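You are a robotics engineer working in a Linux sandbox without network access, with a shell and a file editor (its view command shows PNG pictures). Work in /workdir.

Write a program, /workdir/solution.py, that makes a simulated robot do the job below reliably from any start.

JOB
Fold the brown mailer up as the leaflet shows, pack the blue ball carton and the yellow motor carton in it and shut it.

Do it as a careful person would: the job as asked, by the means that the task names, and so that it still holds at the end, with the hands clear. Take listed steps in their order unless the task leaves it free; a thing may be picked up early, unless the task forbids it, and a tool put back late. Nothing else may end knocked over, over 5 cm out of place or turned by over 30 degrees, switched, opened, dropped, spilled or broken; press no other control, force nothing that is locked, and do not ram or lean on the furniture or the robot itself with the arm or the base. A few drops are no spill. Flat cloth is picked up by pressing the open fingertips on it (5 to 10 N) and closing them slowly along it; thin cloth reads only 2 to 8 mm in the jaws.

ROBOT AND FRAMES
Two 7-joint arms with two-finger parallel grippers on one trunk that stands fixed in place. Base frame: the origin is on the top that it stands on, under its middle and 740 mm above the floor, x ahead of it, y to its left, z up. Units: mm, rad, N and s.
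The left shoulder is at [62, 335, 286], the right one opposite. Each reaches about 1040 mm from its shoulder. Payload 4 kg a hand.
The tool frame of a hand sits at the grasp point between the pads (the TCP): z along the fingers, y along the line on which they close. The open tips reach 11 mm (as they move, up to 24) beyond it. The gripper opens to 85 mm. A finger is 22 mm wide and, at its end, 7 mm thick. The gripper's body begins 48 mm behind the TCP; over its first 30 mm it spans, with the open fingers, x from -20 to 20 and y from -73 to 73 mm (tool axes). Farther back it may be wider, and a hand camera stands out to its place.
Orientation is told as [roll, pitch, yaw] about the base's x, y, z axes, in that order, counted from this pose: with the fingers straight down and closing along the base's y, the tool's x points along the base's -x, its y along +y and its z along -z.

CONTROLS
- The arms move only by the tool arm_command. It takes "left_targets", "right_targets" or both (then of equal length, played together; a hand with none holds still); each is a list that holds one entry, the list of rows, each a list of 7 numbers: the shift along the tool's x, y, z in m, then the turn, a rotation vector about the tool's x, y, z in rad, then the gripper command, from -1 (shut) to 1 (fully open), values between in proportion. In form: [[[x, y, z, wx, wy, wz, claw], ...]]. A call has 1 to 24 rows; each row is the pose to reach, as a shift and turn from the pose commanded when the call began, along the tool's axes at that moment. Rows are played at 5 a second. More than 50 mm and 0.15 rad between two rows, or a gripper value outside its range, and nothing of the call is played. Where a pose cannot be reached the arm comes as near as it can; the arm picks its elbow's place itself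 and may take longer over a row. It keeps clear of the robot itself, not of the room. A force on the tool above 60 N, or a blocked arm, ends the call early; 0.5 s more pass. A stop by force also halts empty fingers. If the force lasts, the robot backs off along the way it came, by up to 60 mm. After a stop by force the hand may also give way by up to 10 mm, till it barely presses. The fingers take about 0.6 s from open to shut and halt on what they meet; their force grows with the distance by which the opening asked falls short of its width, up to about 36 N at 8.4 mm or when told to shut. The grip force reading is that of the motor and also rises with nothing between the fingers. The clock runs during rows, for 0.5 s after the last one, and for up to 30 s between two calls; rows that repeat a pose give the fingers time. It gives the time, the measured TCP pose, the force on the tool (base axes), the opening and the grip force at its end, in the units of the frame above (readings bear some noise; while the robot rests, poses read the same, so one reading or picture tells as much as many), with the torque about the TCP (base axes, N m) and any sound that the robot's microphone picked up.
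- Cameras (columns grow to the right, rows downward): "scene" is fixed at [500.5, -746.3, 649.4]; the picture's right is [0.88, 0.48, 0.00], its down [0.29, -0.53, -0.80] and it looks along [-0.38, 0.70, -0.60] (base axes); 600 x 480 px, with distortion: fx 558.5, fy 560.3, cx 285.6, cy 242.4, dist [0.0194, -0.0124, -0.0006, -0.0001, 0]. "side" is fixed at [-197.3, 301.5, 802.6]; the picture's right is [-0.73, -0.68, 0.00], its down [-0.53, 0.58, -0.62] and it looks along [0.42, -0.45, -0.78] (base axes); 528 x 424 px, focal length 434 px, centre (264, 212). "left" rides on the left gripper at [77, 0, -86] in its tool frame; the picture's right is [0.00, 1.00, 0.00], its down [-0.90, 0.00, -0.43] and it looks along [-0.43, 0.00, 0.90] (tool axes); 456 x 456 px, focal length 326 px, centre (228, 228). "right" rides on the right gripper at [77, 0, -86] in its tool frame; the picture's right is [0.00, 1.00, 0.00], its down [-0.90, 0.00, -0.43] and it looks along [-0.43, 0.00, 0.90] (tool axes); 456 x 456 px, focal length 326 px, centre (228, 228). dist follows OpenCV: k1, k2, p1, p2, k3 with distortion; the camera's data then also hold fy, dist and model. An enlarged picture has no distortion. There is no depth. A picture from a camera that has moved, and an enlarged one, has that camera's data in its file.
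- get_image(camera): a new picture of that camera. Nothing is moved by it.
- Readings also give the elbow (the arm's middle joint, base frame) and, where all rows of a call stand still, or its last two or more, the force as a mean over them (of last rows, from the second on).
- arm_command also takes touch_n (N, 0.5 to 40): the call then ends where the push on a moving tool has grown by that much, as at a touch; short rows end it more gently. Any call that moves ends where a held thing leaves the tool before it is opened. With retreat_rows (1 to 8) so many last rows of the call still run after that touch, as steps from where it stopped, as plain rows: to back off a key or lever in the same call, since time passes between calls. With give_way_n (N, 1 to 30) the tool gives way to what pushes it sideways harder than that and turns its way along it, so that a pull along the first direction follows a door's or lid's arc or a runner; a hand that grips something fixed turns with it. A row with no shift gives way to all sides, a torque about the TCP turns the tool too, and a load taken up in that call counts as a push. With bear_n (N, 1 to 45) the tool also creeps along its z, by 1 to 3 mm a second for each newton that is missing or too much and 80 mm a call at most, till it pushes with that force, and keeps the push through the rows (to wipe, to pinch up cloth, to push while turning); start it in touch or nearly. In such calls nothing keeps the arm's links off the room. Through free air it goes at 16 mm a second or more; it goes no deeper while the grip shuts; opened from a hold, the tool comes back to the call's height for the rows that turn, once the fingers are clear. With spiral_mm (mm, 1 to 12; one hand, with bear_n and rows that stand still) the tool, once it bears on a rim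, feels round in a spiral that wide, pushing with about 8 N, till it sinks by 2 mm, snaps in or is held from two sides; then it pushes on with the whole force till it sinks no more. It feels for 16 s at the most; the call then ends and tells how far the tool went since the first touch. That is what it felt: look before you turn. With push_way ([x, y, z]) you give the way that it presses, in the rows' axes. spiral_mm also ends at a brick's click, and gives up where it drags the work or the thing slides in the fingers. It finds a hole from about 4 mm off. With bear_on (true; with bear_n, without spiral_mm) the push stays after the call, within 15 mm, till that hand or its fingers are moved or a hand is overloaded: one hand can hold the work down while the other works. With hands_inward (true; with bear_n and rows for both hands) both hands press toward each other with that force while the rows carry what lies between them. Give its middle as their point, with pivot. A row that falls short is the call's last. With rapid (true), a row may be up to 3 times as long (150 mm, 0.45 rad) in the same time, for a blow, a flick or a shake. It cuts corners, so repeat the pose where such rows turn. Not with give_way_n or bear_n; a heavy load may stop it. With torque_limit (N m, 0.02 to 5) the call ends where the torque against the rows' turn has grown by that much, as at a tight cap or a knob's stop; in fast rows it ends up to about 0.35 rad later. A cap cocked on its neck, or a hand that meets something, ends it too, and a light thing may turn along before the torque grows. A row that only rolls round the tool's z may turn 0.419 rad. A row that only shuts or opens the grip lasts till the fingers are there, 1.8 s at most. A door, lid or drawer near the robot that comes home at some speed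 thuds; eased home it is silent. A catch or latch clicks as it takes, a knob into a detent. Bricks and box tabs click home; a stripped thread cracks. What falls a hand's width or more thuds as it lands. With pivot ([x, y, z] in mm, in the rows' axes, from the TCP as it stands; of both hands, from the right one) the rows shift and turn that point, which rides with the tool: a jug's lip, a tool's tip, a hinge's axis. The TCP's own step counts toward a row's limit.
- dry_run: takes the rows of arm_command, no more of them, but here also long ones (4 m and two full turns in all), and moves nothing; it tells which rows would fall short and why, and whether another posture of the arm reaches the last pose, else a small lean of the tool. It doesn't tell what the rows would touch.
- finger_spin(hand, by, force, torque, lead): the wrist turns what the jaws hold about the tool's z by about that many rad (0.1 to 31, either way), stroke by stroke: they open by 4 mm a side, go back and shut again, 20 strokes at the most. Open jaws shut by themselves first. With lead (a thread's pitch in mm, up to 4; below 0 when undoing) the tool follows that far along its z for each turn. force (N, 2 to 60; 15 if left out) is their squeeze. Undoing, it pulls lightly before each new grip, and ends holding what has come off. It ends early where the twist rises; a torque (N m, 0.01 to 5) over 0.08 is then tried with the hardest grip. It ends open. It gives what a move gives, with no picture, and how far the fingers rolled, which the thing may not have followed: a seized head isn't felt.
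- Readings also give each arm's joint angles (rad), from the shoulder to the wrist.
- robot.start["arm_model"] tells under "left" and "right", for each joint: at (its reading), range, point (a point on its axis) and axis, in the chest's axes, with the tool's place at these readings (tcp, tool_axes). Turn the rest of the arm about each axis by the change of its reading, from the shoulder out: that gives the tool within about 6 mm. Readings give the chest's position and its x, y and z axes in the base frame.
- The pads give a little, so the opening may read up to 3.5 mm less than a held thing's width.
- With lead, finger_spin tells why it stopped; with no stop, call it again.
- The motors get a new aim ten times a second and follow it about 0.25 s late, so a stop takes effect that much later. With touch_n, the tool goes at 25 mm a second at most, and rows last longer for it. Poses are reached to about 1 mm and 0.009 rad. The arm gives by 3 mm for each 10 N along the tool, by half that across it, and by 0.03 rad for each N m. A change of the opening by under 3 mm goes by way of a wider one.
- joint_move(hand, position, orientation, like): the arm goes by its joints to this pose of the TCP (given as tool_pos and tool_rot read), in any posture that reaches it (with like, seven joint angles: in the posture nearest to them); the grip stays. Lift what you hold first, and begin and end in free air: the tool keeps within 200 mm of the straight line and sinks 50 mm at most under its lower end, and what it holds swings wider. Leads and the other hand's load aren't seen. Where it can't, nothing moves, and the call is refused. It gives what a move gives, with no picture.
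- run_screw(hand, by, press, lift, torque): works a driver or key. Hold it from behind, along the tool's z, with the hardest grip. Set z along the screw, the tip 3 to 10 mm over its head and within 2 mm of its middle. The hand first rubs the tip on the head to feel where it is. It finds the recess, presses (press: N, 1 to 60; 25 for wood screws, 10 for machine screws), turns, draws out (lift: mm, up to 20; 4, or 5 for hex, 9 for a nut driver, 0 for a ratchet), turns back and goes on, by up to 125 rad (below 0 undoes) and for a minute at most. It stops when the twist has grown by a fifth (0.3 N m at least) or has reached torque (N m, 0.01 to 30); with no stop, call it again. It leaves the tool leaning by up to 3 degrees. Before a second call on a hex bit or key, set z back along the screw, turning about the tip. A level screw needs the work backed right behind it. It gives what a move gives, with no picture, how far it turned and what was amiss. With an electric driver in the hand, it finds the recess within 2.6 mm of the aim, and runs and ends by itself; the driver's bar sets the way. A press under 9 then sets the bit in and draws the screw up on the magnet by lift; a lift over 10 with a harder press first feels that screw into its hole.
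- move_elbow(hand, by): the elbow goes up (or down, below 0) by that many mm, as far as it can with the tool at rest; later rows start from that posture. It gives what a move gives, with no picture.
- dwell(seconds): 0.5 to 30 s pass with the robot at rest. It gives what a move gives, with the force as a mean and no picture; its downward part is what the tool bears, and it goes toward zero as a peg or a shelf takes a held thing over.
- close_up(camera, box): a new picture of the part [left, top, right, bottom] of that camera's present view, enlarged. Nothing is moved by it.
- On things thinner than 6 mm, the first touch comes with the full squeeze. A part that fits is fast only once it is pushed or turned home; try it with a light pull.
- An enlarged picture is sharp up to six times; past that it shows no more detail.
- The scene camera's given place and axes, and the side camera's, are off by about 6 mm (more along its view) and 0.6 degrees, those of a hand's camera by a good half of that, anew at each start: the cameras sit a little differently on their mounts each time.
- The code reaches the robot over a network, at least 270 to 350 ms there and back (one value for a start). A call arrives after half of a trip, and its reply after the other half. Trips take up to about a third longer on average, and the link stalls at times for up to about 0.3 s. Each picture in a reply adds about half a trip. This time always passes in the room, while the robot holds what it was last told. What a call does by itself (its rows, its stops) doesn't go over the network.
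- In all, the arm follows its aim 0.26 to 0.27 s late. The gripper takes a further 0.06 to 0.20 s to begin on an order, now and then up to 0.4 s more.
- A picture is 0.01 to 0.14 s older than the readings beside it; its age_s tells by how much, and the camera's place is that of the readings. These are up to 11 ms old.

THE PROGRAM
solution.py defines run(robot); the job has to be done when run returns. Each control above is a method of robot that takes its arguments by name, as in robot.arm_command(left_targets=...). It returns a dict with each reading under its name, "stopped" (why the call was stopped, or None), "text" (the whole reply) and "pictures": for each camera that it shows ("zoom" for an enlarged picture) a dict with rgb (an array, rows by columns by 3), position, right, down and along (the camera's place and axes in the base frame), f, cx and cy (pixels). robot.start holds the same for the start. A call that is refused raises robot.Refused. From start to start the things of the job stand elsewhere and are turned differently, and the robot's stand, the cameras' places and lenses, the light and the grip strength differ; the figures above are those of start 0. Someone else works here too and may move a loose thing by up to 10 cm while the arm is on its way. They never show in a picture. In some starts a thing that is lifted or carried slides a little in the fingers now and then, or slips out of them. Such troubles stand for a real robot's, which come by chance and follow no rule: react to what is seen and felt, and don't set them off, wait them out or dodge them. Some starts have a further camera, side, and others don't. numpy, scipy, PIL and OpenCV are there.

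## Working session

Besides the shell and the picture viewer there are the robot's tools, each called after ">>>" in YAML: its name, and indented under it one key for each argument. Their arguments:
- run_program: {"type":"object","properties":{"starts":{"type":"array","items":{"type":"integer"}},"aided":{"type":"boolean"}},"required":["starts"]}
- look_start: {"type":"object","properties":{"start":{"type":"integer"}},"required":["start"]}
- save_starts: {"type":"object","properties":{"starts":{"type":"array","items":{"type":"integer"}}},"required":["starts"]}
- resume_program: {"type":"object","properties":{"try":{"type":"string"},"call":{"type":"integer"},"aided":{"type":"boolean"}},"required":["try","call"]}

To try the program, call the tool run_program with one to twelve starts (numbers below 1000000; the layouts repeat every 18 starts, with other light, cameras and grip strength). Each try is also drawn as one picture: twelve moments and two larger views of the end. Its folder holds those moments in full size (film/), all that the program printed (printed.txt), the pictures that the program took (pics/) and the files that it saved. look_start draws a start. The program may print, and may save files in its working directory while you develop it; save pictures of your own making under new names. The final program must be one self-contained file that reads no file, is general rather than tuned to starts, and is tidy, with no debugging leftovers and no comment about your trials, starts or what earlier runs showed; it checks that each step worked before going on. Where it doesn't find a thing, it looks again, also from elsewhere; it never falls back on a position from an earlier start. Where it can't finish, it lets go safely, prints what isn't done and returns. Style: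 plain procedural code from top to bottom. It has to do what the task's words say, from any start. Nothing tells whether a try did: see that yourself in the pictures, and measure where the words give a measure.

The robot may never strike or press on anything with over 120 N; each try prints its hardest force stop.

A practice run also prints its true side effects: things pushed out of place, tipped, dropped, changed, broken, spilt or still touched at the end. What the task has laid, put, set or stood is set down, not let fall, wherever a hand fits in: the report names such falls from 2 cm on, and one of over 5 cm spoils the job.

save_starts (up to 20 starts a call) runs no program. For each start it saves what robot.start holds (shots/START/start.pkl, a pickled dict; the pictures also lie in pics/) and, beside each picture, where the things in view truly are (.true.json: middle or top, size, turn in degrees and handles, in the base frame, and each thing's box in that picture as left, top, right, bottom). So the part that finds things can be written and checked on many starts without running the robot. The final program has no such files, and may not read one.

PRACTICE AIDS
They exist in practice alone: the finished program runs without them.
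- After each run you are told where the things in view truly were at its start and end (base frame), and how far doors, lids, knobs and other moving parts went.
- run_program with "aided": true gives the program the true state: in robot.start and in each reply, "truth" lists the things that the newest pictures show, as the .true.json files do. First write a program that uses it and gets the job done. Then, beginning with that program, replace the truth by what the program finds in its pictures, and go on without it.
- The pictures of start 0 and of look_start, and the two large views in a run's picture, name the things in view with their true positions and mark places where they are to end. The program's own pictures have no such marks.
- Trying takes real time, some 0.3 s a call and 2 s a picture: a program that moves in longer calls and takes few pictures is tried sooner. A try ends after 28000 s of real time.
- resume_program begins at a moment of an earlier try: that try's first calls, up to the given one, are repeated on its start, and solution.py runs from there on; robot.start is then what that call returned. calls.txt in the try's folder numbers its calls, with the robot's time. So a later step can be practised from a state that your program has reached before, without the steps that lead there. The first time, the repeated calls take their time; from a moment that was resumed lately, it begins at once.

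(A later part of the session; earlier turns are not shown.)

>>> run_program:
  starts: [1026,1027,1028,1029,1030,1031,1032,1033,1034,1035,1036,1037]
  aided: false

```text
start 1026: the program ran to its end; ended at 1026 s after 475 calls; force stops 0; side effects: none; picture: runs/054_start1026/film.png
truly, at the start (base frame, mm): brown mailer middle [229.0, -193.0, 2.0], turned 63.0 degrees; blue ball carton middle [104.0, 119.0, 13.0], turned 3.0 degrees; brown mailer inside top [225.0, -191.0, 3.0], turned 63.0 degrees; yellow motor carton middle [94.0, 195.0, 14.0], turned 12.0 degrees; brown mailer front wall middle [304.0, -232.0, 2.0], turned to -0.0 degrees (shut 90.0, open 0.0); brown mailer left front ear middle [251.0, -332.0, 2.0], turned to -0.0 degrees (shut 90.0, open 0.0); brown mailer right front ear middle [355.0, -130.0, 2.0], turned to -0.0 degrees (shut 90.0, open 0.0); brown mailer right inner wall middle [316.0, -23.0, 2.0], turned to -0.0 degrees (shut 90.0, open 0.0); brown mailer right wall top middle [301.0, -53.0, 2.0], turned to -0.0 degrees (shut 90.0, open 0.0); brown mailer left outer wall middle [172.0, -303.0, 2.0], turned to 0.0 degrees (shut 90.0, open 0.0); brown mailer left wall top middle [157.0, -334.0, 2.0], turned to -0.0 degrees (shut 90.0, open 0.0); brown mailer right outer wall middle [286.0, -83.0, 2.0], turned to 0.0 degrees (shut 90.0, open 0.0); brown mailer left inner wall middle [142.0, -363.0, 2.0], turned to -0.0 degrees (shut 90.0, open 0.0)
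truly, at the end (base frame, mm): brown mailer middle [223.0, -178.0, 2.0], turned -176.0 degrees; brown mailer left wall top middle [313.0, -172.0, 63.0], turned to 90.7 degrees (shut 90.0, open 0.0); brown mailer left lid wing middle [301.0, -173.0, 38.0], turned to 98.3 degrees (shut 90.0, open 0.0); brown mailer lid middle [223.0, -179.0, 60.0], turned to 91.3 degrees (shut 90.0, open 0.0); brown mailer left outer wall middle [316.0, -171.0, 32.0], turned to 89.5 degrees (shut 90.0, open 0.0); brown mailer left inner wall middle [309.0, -172.0, 32.0], turned to 88.6 degrees (shut 90.0, open 0.0); brown mailer back wall middle [227.0, -232.0, 32.0], turned to 91.3 degrees (shut 90.0, open 0.0); brown mailer right wall top middle [133.0, -185.0, 63.0], turned to 89.5 degrees (shut 90.0, open 0.0); brown mailer tuck flap middle [219.0, -127.0, 31.0], turned to 88.3 degrees (shut 90.0, open 0.0); brown mailer front wall middle [219.0, -124.0, 32.0], turned to 89.1 degrees (shut 90.0, open 0.0); brown mailer right inner wall middle [137.0, -185.0, 33.0], turned to 89.8 degrees (shut 90.0, open 0.0); brown mailer right outer wall middle [129.0, -185.0, 32.0], turned to 89.5 degrees (shut 90.0, open 0.0)
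truly, parts that move: brown mailer front wall turns from 90 (shut) to 0 (open) degrees: -0 at the start, -0 to 142.2 on the way, 89.1 at the end; brown mailer left front ear turns from 90 (shut) to 0 (open) degrees: -0 at the start, -16.3 to 149.5 on the way, 89.5 at the end; brown mailer right front ear turns from 90 (shut) to 0 (open) degrees: -0 at the start, -16.3 to 142.1 on the way, 89.5 at the end; brown mailer right inner wall turns from 90 (shut) to 0 (open) degrees: -0 at the start, -0 to 101.1 on the way, 89.8 at the end; brown mailer right wall top turns from 90 (shut) to 0 (open) degrees: -0 at the start, -0.1 to 98.4 on the way, 89.5 at the end; brown mailer left outer wall turns from 90 (shut) to 0 (open) degrees: 0 at the start, -1.6 to 90.4 on the way, 89.5 at the end; brown mailer left wall top turns from 90 (shut) to 0 (open) degrees: -0 at the start, -0 to 98.5 on the way, 90.7 at the end; brown mailer right outer wall turns from 90 (shut) to 0 (open) degrees: 0 at the start, -0.2 to 90.4 on the way, 89.5 at the end
The right hand could not back off: the carton has slipped out of the fingers
Trying again, since the yellow carton is not in the fingers.
The mailer is folded, packed and shut.

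start 1027: the program ran to its end; ended at 1021 s after 467 calls; force stops 0; side effects: none; picture: runs/054_start1027/film.png
truly, at the start (base frame, mm): brown mailer middle [246.0, -104.0, 2.0], turned 81.0 degrees; blue ball carton middle [267.0, 330.0, 13.0], turned 109.0 degrees; brown mailer inside top [242.0, -104.0, 3.0], turned 81.0 degrees; yellow motor carton middle [197.0, 299.0, 14.0], turned 119.0 degrees; brown mailer right front ear middle [345.0, -5.0, 2.0], turned to -0.0 degrees (shut 90.0, open 0.0); brown mailer front wall middle [329.0, -117.0, 2.0], turned to -0.0 degrees (shut 90.0, open 0.0); brown mailer right outer wall middle [265.0, 18.0, 2.0], turned to 0.0 degrees (shut 90.0, open 0.0); brown mailer right wall top middle [270.0, 52.0, 2.0], turned to -0.0 degrees (shut 90.0, open 0.0); brown mailer right inner wall middle [275.0, 85.0, 2.0], turned to -0.0 degrees (shut 90.0, open 0.0); brown mailer right back ear middle [181.0, 21.0, 2.0], turned to 0.0 degrees (shut 90.0, open 0.0); brown mailer left front ear middle [311.0, -229.0, 2.0], turned to -0.0 degrees (shut 90.0, open 0.0); brown mailer back wall middle [162.0, -91.0, 2.0], turned to -0.0 degrees (shut 90.0, open 0.0); brown mailer left outer wall middle [227.0, -227.0, 2.0], turned to 0.0 degrees (shut 90.0, open 0.0); brown mailer left wall top middle [222.0, -260.0, 2.0], turned to -0.0 degrees (shut 90.0, open 0.0); brown mailer right lid wing middle [96.0, 25.0, 2.0], turned to 0.0 degrees (shut 90.0, open 0.0); brown mailer left back ear middle [146.0, -204.0, 2.0], turned to 0.0 degrees (shut 90.0, open 0.0)
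truly, at the end (base frame, mm): blue ball carton middle [325.0, -164.0, 9.0], turned 167.0 degrees; yellow motor carton middle [338.0, -108.0, 10.0], turned 168.0 degrees; brown mailer left wall top middle [149.0, -463.0, 63.0], turned to 86.6 degrees (shut 90.0, open 0.0); brown mailer left lid wing middle [160.0, -462.0, 38.0], turned to 96.7 degrees (shut 90.0, open 0.0); brown mailer left outer wall middle [146.0, -463.0, 32.0], turned to 89.6 degrees (shut 90.0, open 0.0); brown mailer left inner wall middle [153.0, -463.0, 33.0], turned to 92.7 degrees (shut 90.0, open 0.0); brown mailer lid middle [240.0, -463.0, 60.0], turned to 91.3 degrees (shut 90.0, open 0.0); brown mailer front wall middle [239.0, -518.0, 32.0], turned to 89.1 degrees (shut 90.0, open 0.0); brown mailer tuck flap middle [239.0, -515.0, 31.0], turned to 88.3 degrees (shut 90.0, open 0.0); brown mailer back wall middle [240.0, -410.0, 32.0], turned to 91.2 degrees (shut 90.0, open 0.0); brown mailer right wall top middle [330.0, -465.0, 63.0], turned to 87.0 degrees (shut 90.0, open 0.0); brown mailer right lid wing middle [319.0, -464.0, 38.0], turned to 96.3 degrees (shut 90.0, open 0.0); order tray middle [232.0, 315.0, 5.0], turned 114.0 degrees; brown mailer right inner wall middle [326.0, -465.0, 33.0], turned to 92.4 degrees (shut 90.0, open 0.0); brown mailer right outer wall middle [333.0, -465.0, 32.0], turned to 89.6 degrees (shut 90.0, open 0.0)
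truly, parts that move: brown mailer right front ear turns from 90 (shut) to 0 (open) degrees: -0 at the start, -12.5 to 142.9 on the way, 89.5 at the end; brown mailer front wall turns from 90 (shut) to 0 (open) degrees: -0 at the start, -0 to 140.9 on the way, 89.1 at the end; brown mailer right outer wall turns from 90 (shut) to 0 (open) degrees: 0 at the start, -0.2 to 90.4 on the way, 89.6 at the end; brown mailer right wall top turns from 90 (shut) to 0 (open) degrees: -0 at the start, -0 to 98.1 on the way, 87 at the end; brown mailer right inner wall turns from 90 (shut) to 0 (open) degrees: -0 at the start, -0 to 110.3 on the way, 92.4 at the end; brown mailer right back ear turns from 90 (shut) to 0 (open) degrees: 0 at the start, -74.7 to 150.8 on the way, 89.5 at the end; brown mailer left front ear turns from 90 (shut) to 0 (open) degrees: -0 at the start, -12.5 to 145.6 on the way, 89.5 at the end; brown mailer back wall turns from 90 (shut) to 0 (open) degrees: -0 at the start, -0.4 to 161.4 on the way, 91.2 at the end
Trying again, since the card is not between the fingers.
The mailer is folded, packed and shut.

start 1028: the program ran to its end; ended at 1000 s after 475 calls; force stops 0; side effects: none; picture: runs/054_start1028/film.png
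truly, at the start (base frame, mm): brown mailer middle [249.0, 201.0, 2.0], turned 85.0 degrees; blue ball carton middle [136.0, 632.0, 13.0], turned 135.0 degrees; brown mailer inside top [245.0, 201.0, 3.0], turned 85.0 degrees; yellow motor carton middle [87.0, 574.0, 14.0], turned 145.0 degrees; order tray middle [111.0, 603.0, 5.0], turned 140.0 degrees; brown mailer left front ear middle [321.0, 80.0, 2.0], turned to -0.0 degrees (shut 90.0, open 0.0); brown mailer left inner wall middle [232.0, 10.0, 2.0], turned to -0.0 degrees (shut 90.0, open 0.0); brown mailer left wall top middle [234.0, 44.0, 2.0], turned to -0.0 degrees (shut 90.0, open 0.0); brown mailer left outer wall middle [238.0, 77.0, 2.0], turned to 0.0 degrees (shut 90.0, open 0.0); brown mailer front wall middle [332.0, 193.0, 2.0], turned to -0.0 degrees (shut 90.0, open 0.0); brown mailer left back ear middle [156.0, 95.0, 2.0], turned to 0.0 degrees (shut 90.0, open 0.0); brown mailer back wall middle [164.0, 208.0, 2.0], turned to -0.0 degrees (shut 90.0, open 0.0); brown mailer right front ear middle [341.0, 307.0, 2.0], turned to -0.0 degrees (shut 90.0, open 0.0); brown mailer right inner wall middle [266.0, 391.0, 2.0], turned to -0.0 degrees (shut 90.0, open 0.0); brown mailer right lid wing middle [91.0, 320.0, 2.0], turned to 0.0 degrees (shut 90.0, open 0.0); brown mailer left lid wing middle [72.0, 112.0, 2.0], turned to 0.0 degrees (shut 90.0, open 0.0)
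truly, at the end (base frame, mm): brown mailer right wall top middle [332.0, 207.0, 63.0], turned to 89.7 degrees (shut 90.0, open 0.0); brown mailer right lid wing middle [321.0, 207.0, 38.0], turned to 96.4 degrees (shut 90.0, open 0.0); brown mailer back wall middle [235.0, 247.0, 32.0], turned to 91.3 degrees (shut 90.0, open 0.0); brown mailer right outer wall middle [335.0, 208.0, 32.0], turned to 89.5 degrees (shut 90.0, open 0.0); brown mailer lid middle [243.0, 194.0, 60.0], turned to 91.3 degrees (shut 90.0, open 0.0); brown mailer right inner wall middle [328.0, 207.0, 33.0], turned to 89.6 degrees (shut 90.0, open 0.0); brown mailer left wall top middle [153.0, 181.0, 63.0], turned to 89.7 degrees (shut 90.0, open 0.0); brown mailer tuck flap middle [250.0, 143.0, 31.0], turned to 88.3 degrees (shut 90.0, open 0.0); brown mailer front wall middle [251.0, 140.0, 32.0], turned to 89.1 degrees (shut 90.0, open 0.0); brown mailer left inner wall middle [157.0, 181.0, 33.0], turned to 89.6 degrees (shut 90.0, open 0.0); brown mailer left outer wall middle [150.0, 180.0, 32.0], turned to 89.5 degrees (shut 90.0, open 0.0)
truly, parts that move: brown mailer left front ear turns from 90 (shut) to 0 (open) degrees: -0 at the start, -14.6 to 146.5 on the way, 89.5 at the end; brown mailer left inner wall turns from 90 (shut) to 0 (open) degrees: -0 at the start, -0 to 109.5 on the way, 89.6 at the end; brown mailer left wall top turns from 90 (shut) to 0 (open) degrees: -0 at the start, -0 to 98.7 on the way, 89.7 at the end; brown mailer left outer wall turns from 90 (shut) to 0 (open) degrees: 0 at the start, -0.4 to 90.4 on the way, 89.5 at the end; brown mailer front wall turns from 90 (shut) to 0 (open) degrees: -0 at the start, -0 to 141.9 on the way, 89.1 at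 the end; brown mailer left back ear turns from 90 (shut) to 0 (open) degrees: 0 at the start, -65.1 to 148.8 on the way, 89.4 at the end; brown mailer back wall turns from 90 (shut) to 0 (open) degrees: -0 at the start, -0.5 to 158.8 on the way, 91.3 at the end; brown mailer right front ear turns from 90 (shut) to 0 (open) degrees: -0 at the start, -14.6 to 143.3 on the way, 89.5 at the end
The mailer is folded, packed and shut.

start 1029: the program ran to its end; ended at 1144 s after 528 calls; force stops 0; side effects: none; picture: runs/054_start1029/film.png
truly, at the start (base frame, mm): brown mailer middle [236.0, -146.0, 2.0], turned 106.0 degrees; blue ball carton middle [243.0, 179.0, 13.0], turned -34.0 degrees; brown mailer inside top [232.0, -147.0, 3.0], turned 106.0 degrees; yellow motor carton middle [279.0, 245.0, 14.0], turned -24.0 degrees; brown mailer left front ear middle [348.0, -231.0, 2.0], turned to -0.0 degrees (shut 90.0, open 0.0); brown mailer front wall middle [317.0, -122.0, 2.0], turned to -0.0 degrees (shut 90.0, open 0.0); order tray middle [261.0, 212.0, 5.0], turned -29.0 degrees; brown mailer left outer wall middle [271.0, -265.0, 2.0], turned to 0.0 degrees (shut 90.0, open 0.0); brown mailer right front ear middle [284.0, -13.0, 2.0], turned to -0.0 degrees (shut 90.0, open 0.0); brown mailer left wall top middle [281.0, -297.0, 2.0], turned to -0.0 degrees (shut 90.0, open 0.0); brown mailer left inner wall middle [290.0, -329.0, 2.0], turned to -0.0 degrees (shut 90.0, open 0.0); brown mailer right outer wall middle [201.0, -27.0, 2.0], turned to 0.0 degrees (shut 90.0, open 0.0); brown mailer left back ear middle [189.0, -278.0, 2.0], turned to 0.0 degrees (shut 90.0, open 0.0); brown mailer right inner wall middle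 [182.0, 37.0, 2.0], turned to -0.0 degrees (shut 90.0, open 0.0); brown mailer back wall middle [155.0, -170.0, 2.0], turned to -0.0 degrees (shut 90.0, open 0.0); brown mailer right wall top middle [192.0, 6.0, 2.0], turned to -0.0 degrees (shut 90.0, open 0.0)
truly, at the end (base frame, mm): brown mailer middle [236.0, -179.0, 2.0], turned -178.0 degrees; brown mailer left wall top middle [326.0, -176.0, 62.0], turned to 91.0 degrees (shut 90.0, open 0.0); brown mailer back wall middle [237.0, -232.0, 32.0], turned to 91.3 degrees (shut 90.0, open 0.0); brown mailer lid middle [236.0, -179.0, 60.0], turned to 91.3 degrees (shut 90.0, open 0.0); brown mailer left lid wing middle [314.0, -177.0, 38.0], turned to 98.2 degrees (shut 90.0, open 0.0); order tray middle [261.0, 212.0, 5.0], turned -29.0 degrees; brown mailer left outer wall middle [329.0, -175.0, 32.0], turned to 89.5 degrees (shut 90.0, open 0.0); brown mailer left inner wall middle [322.0, -176.0, 32.0], turned to 88.3 degrees (shut 90.0, open 0.0); brown mailer right wall top middle [145.0, -181.0, 63.0], turned to 88.6 degrees (shut 90.0, open 0.0); brown mailer right inner wall middle [149.0, -181.0, 33.0], turned to 90.7 degrees (shut 90.0, open 0.0); brown mailer tuck flap middle [234.0, -127.0, 31.0], turned to 88.3 degrees (shut 90.0, open 0.0); brown mailer front wall middle [234.0, -124.0, 32.0], turned to 89.1 degrees (shut 90.0, open 0.0); brown mailer right outer wall middle [142.0, -182.0, 32.0], turned to 89.5 degrees (shut 90.0, open 0.0)
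truly, parts that move: brown mailer left front ear turns from 90 (shut) to 0 (open) degrees: -0 at the start, -12.6 to 146.8 on the way, 89.5 at the end; brown mailer front wall turns from 90 (shut) to 0 (open) degrees: -0 at the start, -0 to 140.9 on the way, 89.1 at the end; brown mailer left outer wall turns from 90 (shut) to 0 (open) degrees: 0 at the start, -2.1 to 90.4 on the way, 89.5 at the end; brown mailer right front ear turns from 90 (shut) to 0 (open) degrees: -0 at the start, -12.6 to 144.7 on the way, 89.5 at the end; brown mailer left wall top turns from 90 (shut) to 0 (open) degrees: -0 at the start, -0.3 to 98.2 on the way, 91 at the end; brown mailer left inner wall turns from 90 (shut) to 0 (open) degrees: -0 at the start, -0.3 to 106.8 on the way, 88.3 at the end; brown mailer right outer wall turns from 90 (shut) to 0 (open) degrees: 0 at the start, -0.2 to 90.4 on the way, 89.5 at the end; brown mailer left back ear turns from 90 (shut) to 0 (open) degrees: 0 at the start, -66.4 to 154.2 on the way, 89.5 at the end
Trying again, since a fold has sprung back.
Trying again, since the carton has slipped out of the fingers.
The mailer is folded, packed and shut.

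start 1030: the program ran to its end; ended at 981 s after 450 calls; force stops 0; side effects: none; picture: runs/054_start1030/film.png
truly, at the start (base frame, mm): brown mailer middle [223.0, -62.0, 2.0], turned 72.0 degrees; blue ball carton middle [403.0, 282.0, 13.0], turned -122.0 degrees; brown mailer inside top [219.0, -60.0, 3.0], turned 72.0 degrees; yellow motor carton middle [471.0, 247.0, 14.0], turned -112.0 degrees; order tray middle [437.0, 264.0, 5.0], turned -117.0 degrees; brown mailer front wall middle [303.0, -87.0, 2.0], turned to -0.0 degrees (shut 90.0, open 0.0); brown mailer right front ear middle [337.0, 21.0, 2.0], turned to -0.0 degrees (shut 90.0, open 0.0); brown mailer left front ear middle [268.0, -195.0, 2.0], turned to -0.0 degrees (shut 90.0, open 0.0); brown mailer right outer wall middle [261.0, 57.0, 2.0], turned to 0.0 degrees (shut 90.0, open 0.0); brown mailer right wall top middle [272.0, 89.0, 2.0], turned to -0.0 degrees (shut 90.0, open 0.0); brown mailer right inner wall middle [282.0, 120.0, 2.0], turned to -0.0 degrees (shut 90.0, open 0.0); brown mailer left outer wall middle [185.0, -180.0, 2.0], turned to 0.0 degrees (shut 90.0, open 0.0); brown mailer left wall top middle [175.0, -212.0, 2.0], turned to -0.0 degrees (shut 90.0, open 0.0); brown mailer back wall middle [143.0, -36.0, 2.0], turned to -0.0 degrees (shut 90.0, open 0.0); brown mailer right back ear middle [179.0, 72.0, 2.0], turned to 0.0 degrees (shut 90.0, open 0.0); brown mailer left inner wall middle [165.0, -243.0, 2.0], turned to -0.0 degrees (shut 90.0, open 0.0)
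truly, at the end (base frame, mm): brown mailer middle [347.0, 39.0, 2.0], turned 162.0 degrees; brown mailer right wall top middle [262.0, 67.0, 63.0], turned to 85.3 degrees (shut 90.0, open 0.0); brown mailer front wall middle [364.0, 91.0, 32.0], turned to 89.1 degrees (shut 90.0, open 0.0); order tray middle [437.0, 264.0, 5.0], turned -117.0 degrees; brown mailer tuck flap middle [363.0, 88.0, 31.0], turned to 88.3 degrees (shut 90.0, open 0.0); brown mailer lid middle [347.0, 39.0, 60.0], turned to 91.3 degrees (shut 90.0, open 0.0); brown mailer right lid wing middle [272.0, 63.0, 38.0], turned to 96.7 degrees (shut 90.0, open 0.0); brown mailer right inner wall middle [265.0, 66.0, 33.0], turned to 94.0 degrees (shut 90.0, open 0.0); brown mailer right outer wall middle [258.0, 68.0, 32.0], turned to 89.6 degrees (shut 90.0, open 0.0); brown mailer left wall top middle [433.0, 11.0, 62.0], turned to 92.2 degrees (shut 90.0, open 0.0); brown mailer back wall middle [331.0, -12.0, 32.0], turned to 91.3 degrees (shut 90.0, open 0.0); brown mailer left lid wing middle [423.0, 14.0, 38.0], turned to 96.6 degrees (shut 90.0, open 0.0); brown mailer left inner wall middle [430.0, 12.0, 32.0], turned to 87.1 degrees (shut 90.0, open 0.0); brown mailer left outer wall middle [436.0, 10.0, 32.0], turned to 89.6 degrees (shut 90.0, open 0.0)
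truly, parts that move: brown mailer front wall turns from 90 (shut) to 0 (open) degrees: -0 at the start, -0 to 140.9 on the way, 89.1 at the end; brown mailer right front ear turns from 90 (shut) to 0 (open) degrees: -0 at the start, -12.5 to 148.4 on the way, 89.5 at the end; brown mailer left front ear turns from 90 (shut) to 0 (open) degrees: -0 at the start, -12.5 to 152.5 on the way, 89.5 at the end; brown mailer right outer wall turns from 90 (shut) to 0 (open) degrees: 0 at the start, 0 to 90.4 on the way, 89.6 at the end; brown mailer right wall top turns from 90 (shut) to 0 (open) degrees: -0 at the start, -0 to 87.2 on the way, 85.3 at the end; brown mailer right inner wall turns from 90 (shut) to 0 (open) degrees: -0 at the start, -0 to 110 on the way, 94 at the end; brown mailer left outer wall turns from 90 (shut) to 0 (open) degrees: 0 at the start, -0.1 to 90.4 on the way, 89.6 at the end; brown mailer left wall top turns from 90 (shut) to 0 (open) degrees: -0 at the start, -0.1 to 93.6 on the way, 92.2 at the end
The mailer is folded, packed and shut.

start 1031: the program ran to its end; ended at 1047 s after 501 calls; force stops 0; side effects: none; picture: runs/054_start1031/film.png
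truly, at the start (base frame, mm): brown mailer middle [230.0, 211.0, 2.0], turned 99.0 degrees; blue ball carton middle [182.0, 597.0, 13.0], turned 117.0 degrees; brown mailer inside top [226.0, 211.0, 3.0], turned 99.0 degrees; yellow motor carton middle [118.0, 557.0, 14.0], turned 126.0 degrees; brown mailer left front ear middle [330.0, 112.0, 2.0], turned to -0.0 degrees (shut 90.0, open 0.0); brown mailer left inner wall middle [261.0, 23.0, 2.0], turned to -0.0 degrees (shut 90.0, open 0.0); brown mailer left wall top middle [255.0, 55.0, 2.0], turned to -0.0 degrees (shut 90.0, open 0.0); brown mailer left outer wall middle [250.0, 89.0, 2.0], turned to 0.0 degrees (shut 90.0, open 0.0); order tray middle [150.0, 577.0, 5.0], turned 122.0 degrees; brown mailer front wall middle [313.0, 225.0, 2.0], turned to -0.0 degrees (shut 90.0, open 0.0); brown mailer left back ear middle [166.0, 86.0, 2.0], turned to 0.0 degrees (shut 90.0, open 0.0); brown mailer back wall middle [146.0, 198.0, 2.0], turned to -0.0 degrees (shut 90.0, open 0.0); brown mailer left lid wing middle [81.0, 81.0, 2.0], turned to 0.0 degrees (shut 90.0, open 0.0); brown mailer right front ear middle [293.0, 337.0, 2.0], turned to -0.0 degrees (shut 90.0, open 0.0); brown mailer right inner wall middle [199.0, 400.0, 2.0], turned to -0.0 degrees (shut 90.0, open 0.0); brown mailer right outer wall middle [210.0, 334.0, 2.0], turned to 0.0 degrees (shut 90.0, open 0.0)
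truly, at the end (base frame, mm): brown mailer right wall top middle [328.0, 168.0, 63.0], turned to 86.2 degrees (shut 90.0, open 0.0); brown mailer back wall middle [242.0, 228.0, 32.0], turned to 91.3 degrees (shut 90.0, open 0.0); brown mailer lid middle [238.0, 175.0, 60.0], turned to 91.3 degrees (shut 90.0, open 0.0); brown mailer right lid wing middle [317.0, 169.0, 38.0], turned to 97.0 degrees (shut 90.0, open 0.0); brown mailer right inner wall middle [324.0, 168.0, 33.0], turned to 93.1 degrees (shut 90.0, open 0.0); brown mailer right outer wall middle [332.0, 167.0, 32.0], turned to 89.6 degrees (shut 90.0, open 0.0); brown mailer left wall top middle [148.0, 182.0, 63.0], turned to 88.8 degrees (shut 90.0, open 0.0); order tray middle [150.0, 577.0, 5.0], turned 122.0 degrees; brown mailer left inner wall middle [152.0, 181.0, 33.0], turned to 90.5 degrees (shut 90.0, open 0.0); brown mailer left outer wall middle [145.0, 182.0, 32.0], turned to 89.5 degrees (shut 90.0, open 0.0); brown mailer front wall middle [234.0, 120.0, 32.0], turned to 89.1 degrees (shut 90.0, open 0.0); brown mailer tuck flap middle [234.0, 123.0, 31.0], turned to 88.3 degrees (shut 90.0, open 0.0)
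truly, parts that move: brown mailer left front ear turns from 90 (shut) to 0 (open) degrees: -0 at the start, -13.3 to 143.6 on the way, 89.5 at the end; brown mailer left inner wall turns from 90 (shut) to 0 (open) degrees: -0 at the start, -0 to 110.5 on the way, 90.5 at the end; brown mailer left wall top turns from 90 (shut) to 0 (open) degrees: -0 at the start, -0 to 97.8 on the way, 88.8 at the end; brown mailer left outer wall turns from 90 (shut) to 0 (open) degrees: 0 at the start, -0.2 to 90.4 on the way, 89.5 at the end; brown mailer front wall turns from 90 (shut) to 0 (open) degrees: -0 at the start, -0 to 141.3 on the way, 89.1 at the end; brown mailer left back ear turns from 90 (shut) to 0 (open) degrees: 0 at the start, -51.3 to 148.1 on the way, 89.4 at the end; brown mailer back wall turns from 90 (shut) to 0 (open) degrees: -0 at the start, -0.4 to 154.6 on the way, 91.3 at the end; brown mailer left lid wing turns from 90 (shut) to 0 (open) degrees: 0 at the start, 0 to 166.3 on the way, 97.5 at the end
The mailer is folded, packed and shut.

start 1032: the program ran to its end; ended at 984 s after 464 calls; force stops 0; side effects: none; picture: runs/054_start1032/film.png
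truly, at the start (base frame, mm): brown mailer middle [189.0, -193.0, 2.0], turned 37.0 degrees; blue ball carton middle [457.0, 121.0, 13.0], turned -57.0 degrees; brown mailer inside top [187.0, -190.0, 3.0], turned 37.0 degrees; yellow motor carton middle [517.0, 168.0, 14.0], turned -48.0 degrees; order tray middle [487.0, 144.0, 5.0], turned -52.0 degrees; brown mailer right inner wall middle [343.0, -79.0, 2.0], turned to -0.0 degrees (shut 90.0, open 0.0); brown mailer right front ear middle [330.0, -192.0, 2.0], turned to -0.0 degrees (shut 90.0, open 0.0); brown mailer right wall top middle [316.0, -99.0, 2.0], turned to -0.0 degrees (shut 90.0, open 0.0); brown mailer front wall middle [240.0, -261.0, 2.0], turned to -0.0 degrees (shut 90.0, open 0.0); brown mailer right back ear middle [231.0, -58.0, 2.0], turned to 0.0 degrees (shut 90.0, open 0.0); brown mailer right lid wing middle [173.0, 4.0, 2.0], turned to 0.0 degrees (shut 90.0, open 0.0); brown mailer right outer wall middle [289.0, -119.0, 2.0], turned to 0.0 degrees (shut 90.0, open 0.0); brown mailer left front ear middle [148.0, -328.0, 2.0], turned to -0.0 degrees (shut 90.0, open 0.0)
truly, at the end (base frame, mm): brown mailer right wall top middle [250.0, -147.0, 62.0], turned to 92.9 degrees (shut 90.0, open 0.0); brown mailer right lid wing middle [246.0, -138.0, 38.0], turned to 94.0 degrees (shut 90.0, open 0.0); brown mailer left wall top middle [173.0, 17.0, 63.0], turned to 88.8 degrees (shut 90.0, open 0.0); brown mailer right outer wall middle [251.0, -150.0, 32.0], turned to 89.6 degrees (shut 90.0, open 0.0); brown mailer right inner wall middle [248.0, -143.0, 32.0], turned to 86.4 degrees (shut 90.0, open 0.0); brown mailer lid middle [212.0, -65.0, 60.0], turned to 91.3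 degrees (shut 90.0, open 0.0); brown mailer back wall middle [260.0, -43.0, 32.0], turned to 91.3 degrees (shut 90.0, open 0.0); brown mailer left outer wall middle [172.0, 20.0, 32.0], turned to 89.5 degrees (shut 90.0, open 0.0); order tray middle [487.0, 144.0, 5.0], turned -52.0 degrees; brown mailer left inner wall middle [175.0, 13.0, 33.0], turned to 90.5 degrees (shut 90.0, open 0.0); brown mailer tuck flap middle [165.0, -87.0, 31.0], turned to 88.3 degrees (shut 90.0, open 0.0); brown mailer front wall middle [162.0, -88.0, 32.0], turned to 89.1 degrees (shut 90.0, open 0.0)
truly, parts that move: brown mailer right inner wall turns from 90 (shut) to 0 (open) degrees: -0 at the start, -0 to 104.7 on the way, 86.4 at the end; brown mailer right front ear turns from 90 (shut) to 0 (open) degrees: -0 at the start, -14.5 to 140.7 on the way, 89.5 at the end; brown mailer right wall top turns from 90 (shut) to 0 (open) degrees: -0 at the start, -0 to 96.4 on the way, 92.9 at the end; brown mailer front wall turns from 90 (shut) to 0 (open) degrees: -0 at the start, -0 to 141.8 on the way, 89.1 at the end; brown mailer right back ear turns from 90 (shut) to 0 (open) degrees: 0 at the start, -63.4 to 155.7 on the way, 89.4 at the end; brown mailer right lid wing turns from 90 (shut) to 0 (open) degrees: 0 at the start, 0 to 165.4 on the way, 94 at the end; brown mailer right outer wall turns from 90 (shut) to 0 (open) degrees: 0 at the start, 0 to 90.4 on the way, 89.6 at the end; brown mailer left front ear turns from 90 (shut) to 0 (open) degrees: -0 at the start, -14.5 to 147.1 on the way, 89.5 at the end
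The mailer is folded, packed and shut.

start 1033: the program ran to its end; ended at 1140 s after 522 calls; force stops 1, the hardest at 60 N; side effects: none; picture: runs/054_start1033/film.png
truly, at the start (base frame, mm): brown mailer middle [265.0, 201.0, 2.0], turned 96.0 degrees; blue ball carton middle [171.0, 616.0, 13.0], turned 146.0 degrees; brown mailer inside top [261.0, 200.0, 3.0], turned 96.0 degrees; yellow motor carton middle [133.0, 549.0, 14.0], turned 155.0 degrees; brown mailer left front ear middle [360.0, 97.0, 2.0], turned to -0.0 degrees (shut 90.0, open 0.0); brown mailer left inner wall middle [286.0, 11.0, 2.0], turned to -0.0 degrees (shut 90.0, open 0.0); brown mailer left wall top middle [282.0, 44.0, 2.0], turned to -0.0 degrees (shut 90.0, open 0.0); brown mailer left outer wall middle [279.0, 78.0, 2.0], turned to 0.0 degrees (shut 90.0, open 0.0); order tray middle [152.0, 583.0, 5.0], turned 150.0 degrees; brown mailer left back ear middle [195.0, 79.0, 2.0], turned to 0.0 degrees (shut 90.0, open 0.0); brown mailer front wall middle [349.0, 210.0, 2.0], turned to -0.0 degrees (shut 90.0, open 0.0); brown mailer back wall middle [181.0, 192.0, 2.0], turned to -0.0 degrees (shut 90.0, open 0.0); brown mailer left lid wing middle [110.0, 79.0, 2.0], turned to 0.0 degrees (shut 90.0, open 0.0); brown mailer right front ear middle [336.0, 323.0, 2.0], turned to -0.0 degrees (shut 90.0, open 0.0); brown mailer lid middle [99.0, 183.0, 2.0], turned to -0.0 degrees (shut 90.0, open 0.0)
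truly, at the end (base frame, mm): brown mailer middle [317.0, -66.0, 2.0], turned 81.0 degrees; blue ball carton middle [171.0, 616.0, 13.0], turned 146.0 degrees; brown mailer inside top [313.0, -65.0, 3.0], turned 81.0 degrees; yellow motor carton middle [133.0, 549.0, 14.0], turned 155.0 degrees; brown mailer right lid wing middle [271.0, 47.0, 115.0], turned to 0.0 degrees (shut 90.0, open 0.0); brown mailer tuck flap middle [248.0, -55.0, 194.0], turned to 0.7 degrees (shut 90.0, open 0.0); brown mailer right inner wall middle [333.0, 33.0, 65.0], turned to 53.8 degrees (shut 90.0, open 0.0); brown mailer right wall top middle [337.0, 63.0, 53.0], turned to 56.9 degrees (shut 90.0, open 0.0); brown mailer left lid wing middle [239.0, -159.0, 115.0], turned to 0.8 degrees (shut 90.0, open 0.0); brown mailer left wall top middle [303.0, -155.0, 63.0], turned to 88.1 degrees (shut 90.0, open 0.0); brown mailer right front ear middle [361.0, 20.0, 30.0], turned to 87.0 degrees (shut 90.0, open 0.0); brown mailer lid middle [255.0, -56.0, 115.0], turned to -1.3 degrees (shut 90.0, open 0.0); brown mailer right outer wall middle [335.0, 45.0, 26.0], turned to 51.9 degrees (shut 90.0, open 0.0); brown mailer right back ear middle [299.0, 31.0, 32.0], turned to 84.4 degrees (shut 90.0, open 0.0); brown mailer left outer wall middle [302.0, -158.0, 32.0], turned to 89.5 degrees (shut 90.0, open 0.0); brown mailer left inner wall middle [303.0, -151.0, 33.0], turned to 91.3 degrees (shut 90.0, open 0.0)
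truly, parts that move: brown mailer left front ear turns from 90 (shut) to 0 (open) degrees: -0 at the start, -12.9 to 142.2 on the way, 89.5 at the end; brown mailer left inner wall turns from 90 (shut) to 0 (open) degrees: -0 at the start, -0.1 to 108.6 on the way, 91.3 at the end; brown mailer left wall top turns from 90 (shut) to 0 (open) degrees: -0 at the start, -0.1 to 98 on the way, 88.1 at the end; brown mailer left outer wall turns from 90 (shut) to 0 (open) degrees: 0 at the start, -0.2 to 90.4 on the way, 89.5 at the end; brown mailer left back ear turns from 90 (shut) to 0 (open) degrees: 0 at the start, -53.6 to 147.4 on the way, 89.4 at the end; brown mailer front wall turns from 90 (shut) to 0 (open) degrees: -0 at the start, -0 to 141.1 on the way, 90.6 at the end; brown mailer back wall turns from 90 (shut) to 0 (open) degrees: -0 at the start, -0.4 to 155.4 on the way, 86 at the end; brown mailer left lid wing turns from 90 (shut) to 0 (open) degrees: 0 at the start, 0 to 6.8 on the way, 0.8 at the end
Trying again, since the left hand did not get through (stopped in row 8 (right hand): the force on the tool passed its limit at 60 N (the readings are from after the stop); the commanded pose is now the measured one).
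Trying again, since the tabs of a side wall did not click home.
Trying again, since the tabs of a side wall did not click home.
Trying again, since the tabs of a side wall did not click home.
Trying again, since the tabs of a side wall did not click home.
Stopped, since the tabs of a side wall did not click home. Not done: locking the other side wall, packing the blue carton, packing the yellow carton, folding the first wing, folding the other wing, shutting the lid.

start 1034: the program ran to its end; ended at 1098 s after 503 calls; force stops 0; side effects: none; picture: runs/054_start1034/film.png
truly, at the start (base frame, mm): brown mailer middle [260.0, -197.0, 2.0], turned 85.0 degrees; blue ball carton middle [82.0, 139.0, 13.0], turned 67.0 degrees; brown mailer inside top [256.0, -197.0, 3.0], turned 85.0 degrees; yellow motor carton middle [10.0, 162.0, 14.0], turned 77.0 degrees; brown mailer left front ear middle [333.0, -318.0, 2.0], turned to -0.0 degrees (shut 90.0, open 0.0); brown mailer front wall middle [344.0, -205.0, 2.0], turned to -0.0 degrees (shut 90.0, open 0.0); brown mailer left inner wall middle [243.0, -388.0, 2.0], turned to -0.0 degrees (shut 90.0, open 0.0); brown mailer left wall top middle [246.0, -355.0, 2.0], turned to -0.0 degrees (shut 90.0, open 0.0); brown mailer left outer wall middle [249.0, -321.0, 2.0], turned to 0.0 degrees (shut 90.0, open 0.0); brown mailer right front ear middle [353.0, -91.0, 2.0], turned to -0.0 degrees (shut 90.0, open 0.0); brown mailer left back ear middle [167.0, -303.0, 2.0], turned to 0.0 degrees (shut 90.0, open 0.0); brown mailer right inner wall middle [276.0, -7.0, 2.0], turned to -0.0 degrees (shut 90.0, open 0.0); brown mailer right wall top middle [274.0, -40.0, 2.0], turned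 to -0.0 degrees (shut 90.0, open 0.0); brown mailer right outer wall middle [271.0, -74.0, 2.0], turned to 0.0 degrees (shut 90.0, open 0.0); brown mailer back wall middle [175.0, -190.0, 2.0], turned to -0.0 degrees (shut 90.0, open 0.0)
truly, at the end (base frame, mm): brown mailer middle [241.0, -174.0, 2.0], turned 172.0 degrees; brown mailer left wall top middle [330.0, -187.0, 63.0], turned to 88.3 degrees (shut 90.0, open 0.0); brown mailer back wall middle [233.0, -226.0, 32.0], turned to 91.3 degrees (shut 90.0, open 0.0); brown mailer left lid wing middle [319.0, -186.0, 38.0], turned to 97.1 degrees (shut 90.0, open 0.0); brown mailer left outer wall middle [334.0, -187.0, 32.0], turned to 89.5 degrees (shut 90.0, open 0.0); brown mailer left inner wall middle [327.0, -186.0, 33.0], turned to 91.0 degrees (shut 90.0, open 0.0); brown mailer lid middle [241.0, -174.0, 60.0], turned to 91.3 degrees (shut 90.0, open 0.0); brown mailer right wall top middle [152.0, -160.0, 63.0], turned to 88.5 degrees (shut 90.0, open 0.0); brown mailer front wall middle [249.0, -120.0, 32.0], turned to 89.1 degrees (shut 90.0, open 0.0); brown mailer tuck flap middle [249.0, -123.0, 31.0], turned to 88.3 degrees (shut 90.0, open 0.0); brown mailer right inner wall middle [156.0, -161.0, 33.0], turned to 90.8 degrees (shut 90.0, open 0.0); brown mailer right outer wall middle [149.0, -160.0, 32.0], turned to 89.5 degrees (shut 90.0, open 0.0)
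truly, parts that move: brown mailer left front ear turns from 90 (shut) to 0 (open) degrees: -0 at the start, -14.2 to 145.8 on the way, 89.5 at the end; brown mailer front wall turns from 90 (shut) to 0 (open) degrees: -0 at the start, -0 to 141.7 on the way, 89.1 at the end; brown mailer left inner wall turns from 90 (shut) to 0 (open) degrees: -0 at the start, -0 to 108.6 on the way, 91 at the end; brown mailer left wall top turns from 90 (shut) to 0 (open) degrees: -0 at the start, -0 to 98.9 on the way, 88.3 at the end; brown mailer left outer wall turns from 90 (shut) to 0 (open) degrees: 0 at the start, 0 to 90.4 on the way, 89.5 at the end; brown mailer right front ear turns from 90 (shut) to 0 (open) degrees: -0 at the start, -14.2 to 143.2 on the way, 89.5 at the end; brown mailer left back ear turns from 90 (shut) to 0 (open) degrees: 0 at the start, -70.9 to 152.9 on the way, 89.5 at the end; brown mailer right inner wall turns from 90 (shut) to 0 (open) degrees: -0 at the start, -0 to 108.6 on the way, 90.8 at the end
Trying again, since the left arm was stopped on its way (stopped (left hand): the arm was blocked (forearm on something outside); the commanded pose is now the measured one).
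The mailer is folded, packed and shut.

start 1035: the program ran to its end; ended at 1080 s after 516 calls; force stops 0; side effects: none; picture: runs/054_start1035/film.png
truly, at the start (base frame, mm): brown mailer middle [149.0, 158.0, 2.0], turned 51.0 degrees; blue ball carton middle [97.0, 605.0, 13.0], turned -146.0 degrees; brown mailer inside top [145.0, 160.0, 3.0], turned 51.0 degrees; yellow motor carton middle [144.0, 546.0, 14.0], turned -137.0 degrees; order tray middle [121.0, 576.0, 5.0], turned -142.0 degrees; brown mailer right front ear middle [285.0, 194.0, 2.0], turned to -0.0 degrees (shut 90.0, open 0.0); brown mailer front wall middle [214.0, 105.0, 2.0], turned to -0.0 degrees (shut 90.0, open 0.0); brown mailer left front ear middle [142.0, 17.0, 2.0], turned to -0.0 degrees (shut 90.0, open 0.0); brown mailer right outer wall middle [226.0, 254.0, 2.0], turned to 0.0 degrees (shut 90.0, open 0.0); brown mailer right wall top middle [248.0, 281.0, 2.0], turned to -0.0 degrees (shut 90.0, open 0.0); brown mailer right inner wall middle [268.0, 307.0, 2.0], turned to -0.0 degrees (shut 90.0, open 0.0); brown mailer left outer wall middle [71.0, 61.0, 2.0], turned to 0.0 degrees (shut 90.0, open 0.0); brown mailer left wall top middle [49.0, 35.0, 2.0], turned to -0.0 degrees (shut 90.0, open 0.0); brown mailer right lid wing middle [83.0, 344.0, 2.0], turned to 0.0 degrees (shut 90.0, open 0.0); brown mailer right back ear middle [155.0, 299.0, 2.0], turned to 0.0 degrees (shut 90.0, open 0.0); brown mailer back wall middle [83.0, 211.0, 2.0], turned to -0.0 degrees (shut 90.0, open 0.0)
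truly, at the end (base frame, mm): polish jar lid middle [33.0, -775.0, 6.0], turned 90.0 degrees; polish jar middle [33.0, -852.0, 23.0], turned 10.0 degrees
truly, parts that move: brown mailer right front ear turns from 90 (shut) to 0 (open) degrees: -0 at the start, -11.4 to 146.6 on the way, 89.5 at the end; brown mailer front wall turns from 90 (shut) to 0 (open) degrees: -0 at the start, -0 to 140.4 on the way, 89.1 at the end; brown mailer left front ear turns from 90 (shut) to 0 (open) degrees: -0 at the start, -11.4 to 147.5 on the way, 89.5 at the end; brown mailer right outer wall turns from 90 (shut) to 0 (open) degrees: 0 at the start, -1.9 to 90.4 on the way, 89.6 at the end; brown mailer right wall top turns from 90 (shut) to 0 (open) degrees: -0 at the start, -0 to 99.2 on the way, 92.6 at the end; brown mailer right inner wall turns from 90 (shut) to 0 (open) degrees: -0 at the start, -0 to 108.4 on the way, 86.7 at the end; brown mailer left outer wall turns from 90 (shut) to 0 (open) degrees: 0 at the start, -0.2 to 90.4 on the way, 89.5 at the end; brown mailer left wall top turns from 90 (shut) to 0 (open) degrees: -0 at the start, -0.1 to 89.2 on the way, 88.2 at the end
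The mailer is folded, packed and shut.

start 1036: the program ran to its end; ended at 1151 s after 569 calls; force stops 1, the hardest at 60 N; side effects: none; picture: runs/054_start1036/film.png
truly, at the start (base frame, mm): brown mailer middle [275.0, 163.0, 2.0], turned 73.0 degrees; blue ball carton middle [192.0, 583.0, 13.0], turned 113.0 degrees; brown mailer inside top [271.0, 164.0, 3.0], turned 73.0 degrees; yellow motor carton middle [125.0, 547.0, 14.0], turned 123.0 degrees; brown mailer left front ear middle [320.0, 30.0, 2.0], turned to -0.0 degrees (shut 90.0, open 0.0); brown mailer front wall middle [355.0, 138.0, 2.0], turned to -0.0 degrees (shut 90.0, open 0.0); brown mailer left outer wall middle [238.0, 45.0, 2.0], turned to 0.0 degrees (shut 90.0, open 0.0); brown mailer left wall top middle [228.0, 12.0, 2.0], turned to -0.0 degrees (shut 90.0, open 0.0); brown mailer left inner wall middle [218.0, -19.0, 2.0], turned to -0.0 degrees (shut 90.0, open 0.0); brown mailer right front ear middle [388.0, 247.0, 2.0], turned to -0.0 degrees (shut 90.0, open 0.0); brown mailer left back ear middle [162.0, 79.0, 2.0], turned to 0.0 degrees (shut 90.0, open 0.0); brown mailer back wall middle [194.0, 188.0, 2.0], turned to -0.0 degrees (shut 90.0, open 0.0); brown mailer right outer wall middle [312.0, 281.0, 2.0], turned to 0.0 degrees (shut 90.0, open 0.0); brown mailer right wall top middle [322.0, 314.0, 2.0], turned to -0.0 degrees (shut 90.0, open 0.0); order tray middle [158.0, 565.0, 5.0], turned 118.0 degrees; brown mailer right back ear middle [229.0, 296.0, 2.0], turned to 0.0 degrees (shut 90.0, open 0.0)
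truly, at the end (base frame, mm): brown mailer right wall top middle [369.0, 98.0, 63.0], turned to 88.0 degrees (shut 90.0, open 0.0); brown mailer front wall middle [290.0, 28.0, 32.0], turned to 89.1 degrees (shut 90.0, open 0.0); brown mailer tuck flap middle [290.0, 31.0, 31.0], turned to 88.3 degrees (shut 90.0, open 0.0); brown mailer lid middle [280.0, 82.0, 60.0], turned to 91.3 degrees (shut 90.0, open 0.0); brown mailer back wall middle [271.0, 134.0, 32.0], turned to 91.3 degrees (shut 90.0, open 0.0); brown mailer right lid wing middle [359.0, 97.0, 38.0], turned to 95.1 degrees (shut 90.0, open 0.0); brown mailer right inner wall middle [365.0, 97.0, 33.0], turned to 91.3 degrees (shut 90.0, open 0.0); brown mailer right outer wall middle [372.0, 98.0, 32.0], turned to 89.5 degrees (shut 90.0, open 0.0); brown mailer left wall top middle [192.0, 65.0, 63.0], turned to 88.5 degrees (shut 90.0, open 0.0); brown mailer left inner wall middle [195.0, 66.0, 33.0], turned to 90.8 degrees (shut 90.0, open 0.0); brown mailer left outer wall middle [188.0, 64.0, 32.0], turned to 89.5 degrees (shut 90.0, open 0.0)
truly, parts that move: brown mailer left front ear turns from 90 (shut) to 0 (open) degrees: -0 at the start, -12.7 to 145 on the way, 89.5 at the end; brown mailer front wall turns from 90 (shut) to 0 (open) degrees: -0 at the start, -0 to 141 on the way, 89.1 at the end; brown mailer left outer wall turns from 90 (shut) to 0 (open) degrees: 0 at the start, 0 to 90.4 on the way, 89.5 at the end; brown mailer left wall top turns from 90 (shut) to 0 (open) degrees: -0 at the start, -0 to 98.4 on the way, 88.5 at the end; brown mailer left inner wall turns from 90 (shut) to 0 (open) degrees: -0 at the start, -0 to 106.9 on the way, 90.8 at the end; brown mailer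 right front ear turns from 90 (shut) to 0 (open) degrees: -0 at the start, -12.7 to 144.8 on the way, 89.5 at the end; brown mailer left back ear turns from 90 (shut) to 0 (open) degrees: 0 at the start, -73.2 to 149.6 on the way, 89.5 at the end; brown mailer back wall turns from 90 (shut) to 0 (open) degrees: -0 at the start, -0.5 to 160.9 on the way, 91.3 at the end
Trying again, since the left hand did not get through (stopped in row 3 (right hand): the force on the tool passed its limit at 60 N (the readings are from after the stop); the commanded pose is now the measured one).
The mailer is folded, packed and shut.

start 1037: the program ran to its end; ended at 220 s after 92 calls; force stops 1, the hardest at 60 N; side effects: none; picture: runs/054_start1037/film.png
truly, at the start (base frame, mm): brown mailer middle [38.0, -157.0, 2.0], turned -93.0 degrees; blue ball carton middle [132.0, -586.0, 13.0], turned -108.0 degrees; brown mailer inside top [42.0, -157.0, 3.0], turned -93.0 degrees; yellow motor carton middle [206.0, -604.0, 14.0], turned -99.0 degrees; mailer leaflet middle [422.0, -35.0, 133.0], turned -74.0 degrees; brown mailer tuck flap middle [285.0, -170.0, 2.0], turned to -0.0 degrees (shut 90.0, open 0.0); order tray middle [169.0, -595.0, 5.0], turned -103.0 degrees; brown mailer left lid wing middle [211.0, -62.0, 2.0], turned to 0.0 degrees (shut 90.0, open 0.0); brown mailer lid middle [206.0, -166.0, 2.0], turned to -0.0 degrees (shut 90.0, open 0.0); brown mailer right lid wing middle [200.0, -270.0, 2.0], turned to 0.0 degrees (shut 90.0, open 0.0); brown mailer left back ear middle [127.0, -48.0, 2.0], turned to 0.0 degrees (shut 90.0, open 0.0); brown mailer back wall middle [123.0, -162.0, 2.0], turned to -0.0 degrees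 (shut 90.0, open 0.0)
truly, at the end (base frame, mm): brown mailer middle [-25.0, -183.0, 2.0], turned -92.0 degrees; blue ball carton middle [132.0, -586.0, 13.0], turned -108.0 degrees; brown mailer inside top [-21.0, -183.0, 3.0], turned -92.0 degrees; yellow motor carton middle [206.0, -604.0, 14.0], turned -99.0 degrees; mailer leaflet middle [422.0, -35.0, 133.0], turned -74.0 degrees; brown mailer tuck flap middle [222.0, -192.0, 2.0], turned to 0.0 degrees (shut 90.0, open 0.0)
truly, parts that move: brown mailer tuck flap turns from 90 (shut) to 0 (open) degrees: -0 at the start, -0 to -0 on the way, 0 at the end; brown mailer left lid wing turns from 90 (shut) to 0 (open) degrees: 0 at the start, 0 to 0.1 on the way, 0.1 at the end; brown mailer lid turns from 90 (shut) to 0 (open) degrees: -0 at the start, -0.2 to -0 on the way, -0.1 at the end; brown mailer right lid wing turns from 90 (shut) to 0 (open) degrees: 0 at the start, 0 to 0.2 on the way, 0.2 at the end; brown mailer left back ear turns from 90 (shut) to 0 (open) degrees: 0 at the start, 0 to 0.5 on the way, 0.5 at the end; brown mailer back wall turns from 90 (shut) to 0 (open) degrees: -0 at the start, -0 to 0.2 on the way, 0.1 at the end; brown mailer left outer wall turns from 90 (shut) to 0 (open) degrees: 0 at the start, 0 to 0.4 on the way, 0.3 at the end; brown mailer right back ear turns from 90 (shut) to 0 (open) degrees: 0 at the start, 0 to 0.5 on the way, 0.5 at the end
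Trying again, since the right hand did not get through (stopped in row 12 (left hand): the force on the tool passed its limit at 60 N (the readings are from after the stop); the commanded pose is now the measured one).
Trying again, since the left hand did not get through.
Trying again, since no hand reaches the flat blank.
Trying again, since no hand reaches the flat blank.
Stopped, since no hand reaches the flat blank. Not done: raising the front wall, raising the back wall, folding in the first two ears, folding in the other two ears, locking the first side wall, locking the other side wall, packing the blue carton, packing the yellow carton, folding the first wing, folding the other wing, shutting the lid.
```

```bash
cd /workdir; md5sum solution.py; ls runs/054_start1037 runs/054_start1037/film; for s in 1033 1036 1037 1034; do echo == $s; grep -n -i -e "stopped" -e "limit" -e blocked runs/054_start$s/calls.txt | cut -c1-260 | head -20; done; sed -n 1,100p runs/054_start1037/calls.txt | cut -c1-170
```

```text
5ddf3cb29578e8310e9ec5184333d573  solution.py
runs/054_start1037:
calls.txt
film
film.png
pics
printed.txt
solution.py

runs/054_start1037/film:
00_0s.png
01_11s.png
02_25s.png
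03_59s.png
04_73s.png
05_100s.png
06_109s.png
07_135s.png
08_162s.png
09_193s.png
10_206s.png
11_220s.png
== 1033
== 1036
== 1037
== 1034
1 0.3 s get_image
2 0.9 s get_image
3 1.5 s get_image
4 2.0 s get_image
5 5.5 s joint_move
6 7.1 s arm_command
7 7.4 s get_image
8 10.5 s arm_command
9 10.9 s get_image
10 13.9 s arm_command
11 14.3 s get_image
12 17.4 s arm_command
13 17.8 s get_image
14 20.8 s arm_command
15 21.2 s get_image
16 24.3 s arm_command
17 24.6 s get_image
18 25.3 s get_image
19 25.8 s get_image
20 40.2 s joint_move
21 53.5 s joint_move
22 55.0 s arm_command
23 55.3 s get_image
24 58.4 s arm_command
25 58.8 s get_image
26 61.9 s arm_command
27 62.3 s get_image
28 65.3 s arm_command
29 65.7 s get_image
30 68.8 s arm_command
31 69.2 s get_image
32 72.3 s arm_command
33 72.6 s get_image
34 73.3 s get_image
35 73.9 s get_image
36 89.9 s joint_move
37 93.0 s joint_move
38 93.3 s get_image
39 93.9 s get_image
40 94.5 s get_image
41 95.0 s get_image
42 97.9 s arm_command
43 100.1 s arm_command
44 105.0 s arm_command
45 106.5 s arm_command
46 108.6 s arm_command
47 108.9 s get_image
48 109.5 s get_image
49 110.1 s get_image
50 110.7 s get_image
51 114.6 s joint_move
52 120.2 s joint_move
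53 125.7 s joint_move
54 126.2 s get_image
55 126.8 s get_image
56 127.3 s get_image
57 130.3 s arm_command
58 132.7 s arm_command
59 135.0 s arm_command
60 137.0 s arm_command
61 144.6 s joint_move
62 147.7 s joint_move
63 150.2 s arm_command
64 153.4 s arm_command
65 155.3 s arm_command
66 157.4 s arm_command
67 160.2 s arm_command
68 162.0 s arm_command
69 164.3 s arm_command
70 170.2 s joint_move
71 173.9 s joint_move
72 177.9 s joint_move
73 178.2 s get_image
74 178.8 s get_image
75 179.3 s get_image
76 186.4 s joint_move
77 192.8 s joint_move
78 193.1 s get_image
79 193.7 s get_image
80 194.3 s get_image
81 196.4 s arm_command
82 202.8 s joint_move
83 206.0 s joint_move
84 206.4 s get_image
85 207.0 s get_image
86 207.6 s get_image
87 212.4 s get_image
88 213.0 s get_image
89 213.5 s get_image
90 218.6 s get_image
91 219.2 s get_image
92 219.8 s get_image
```

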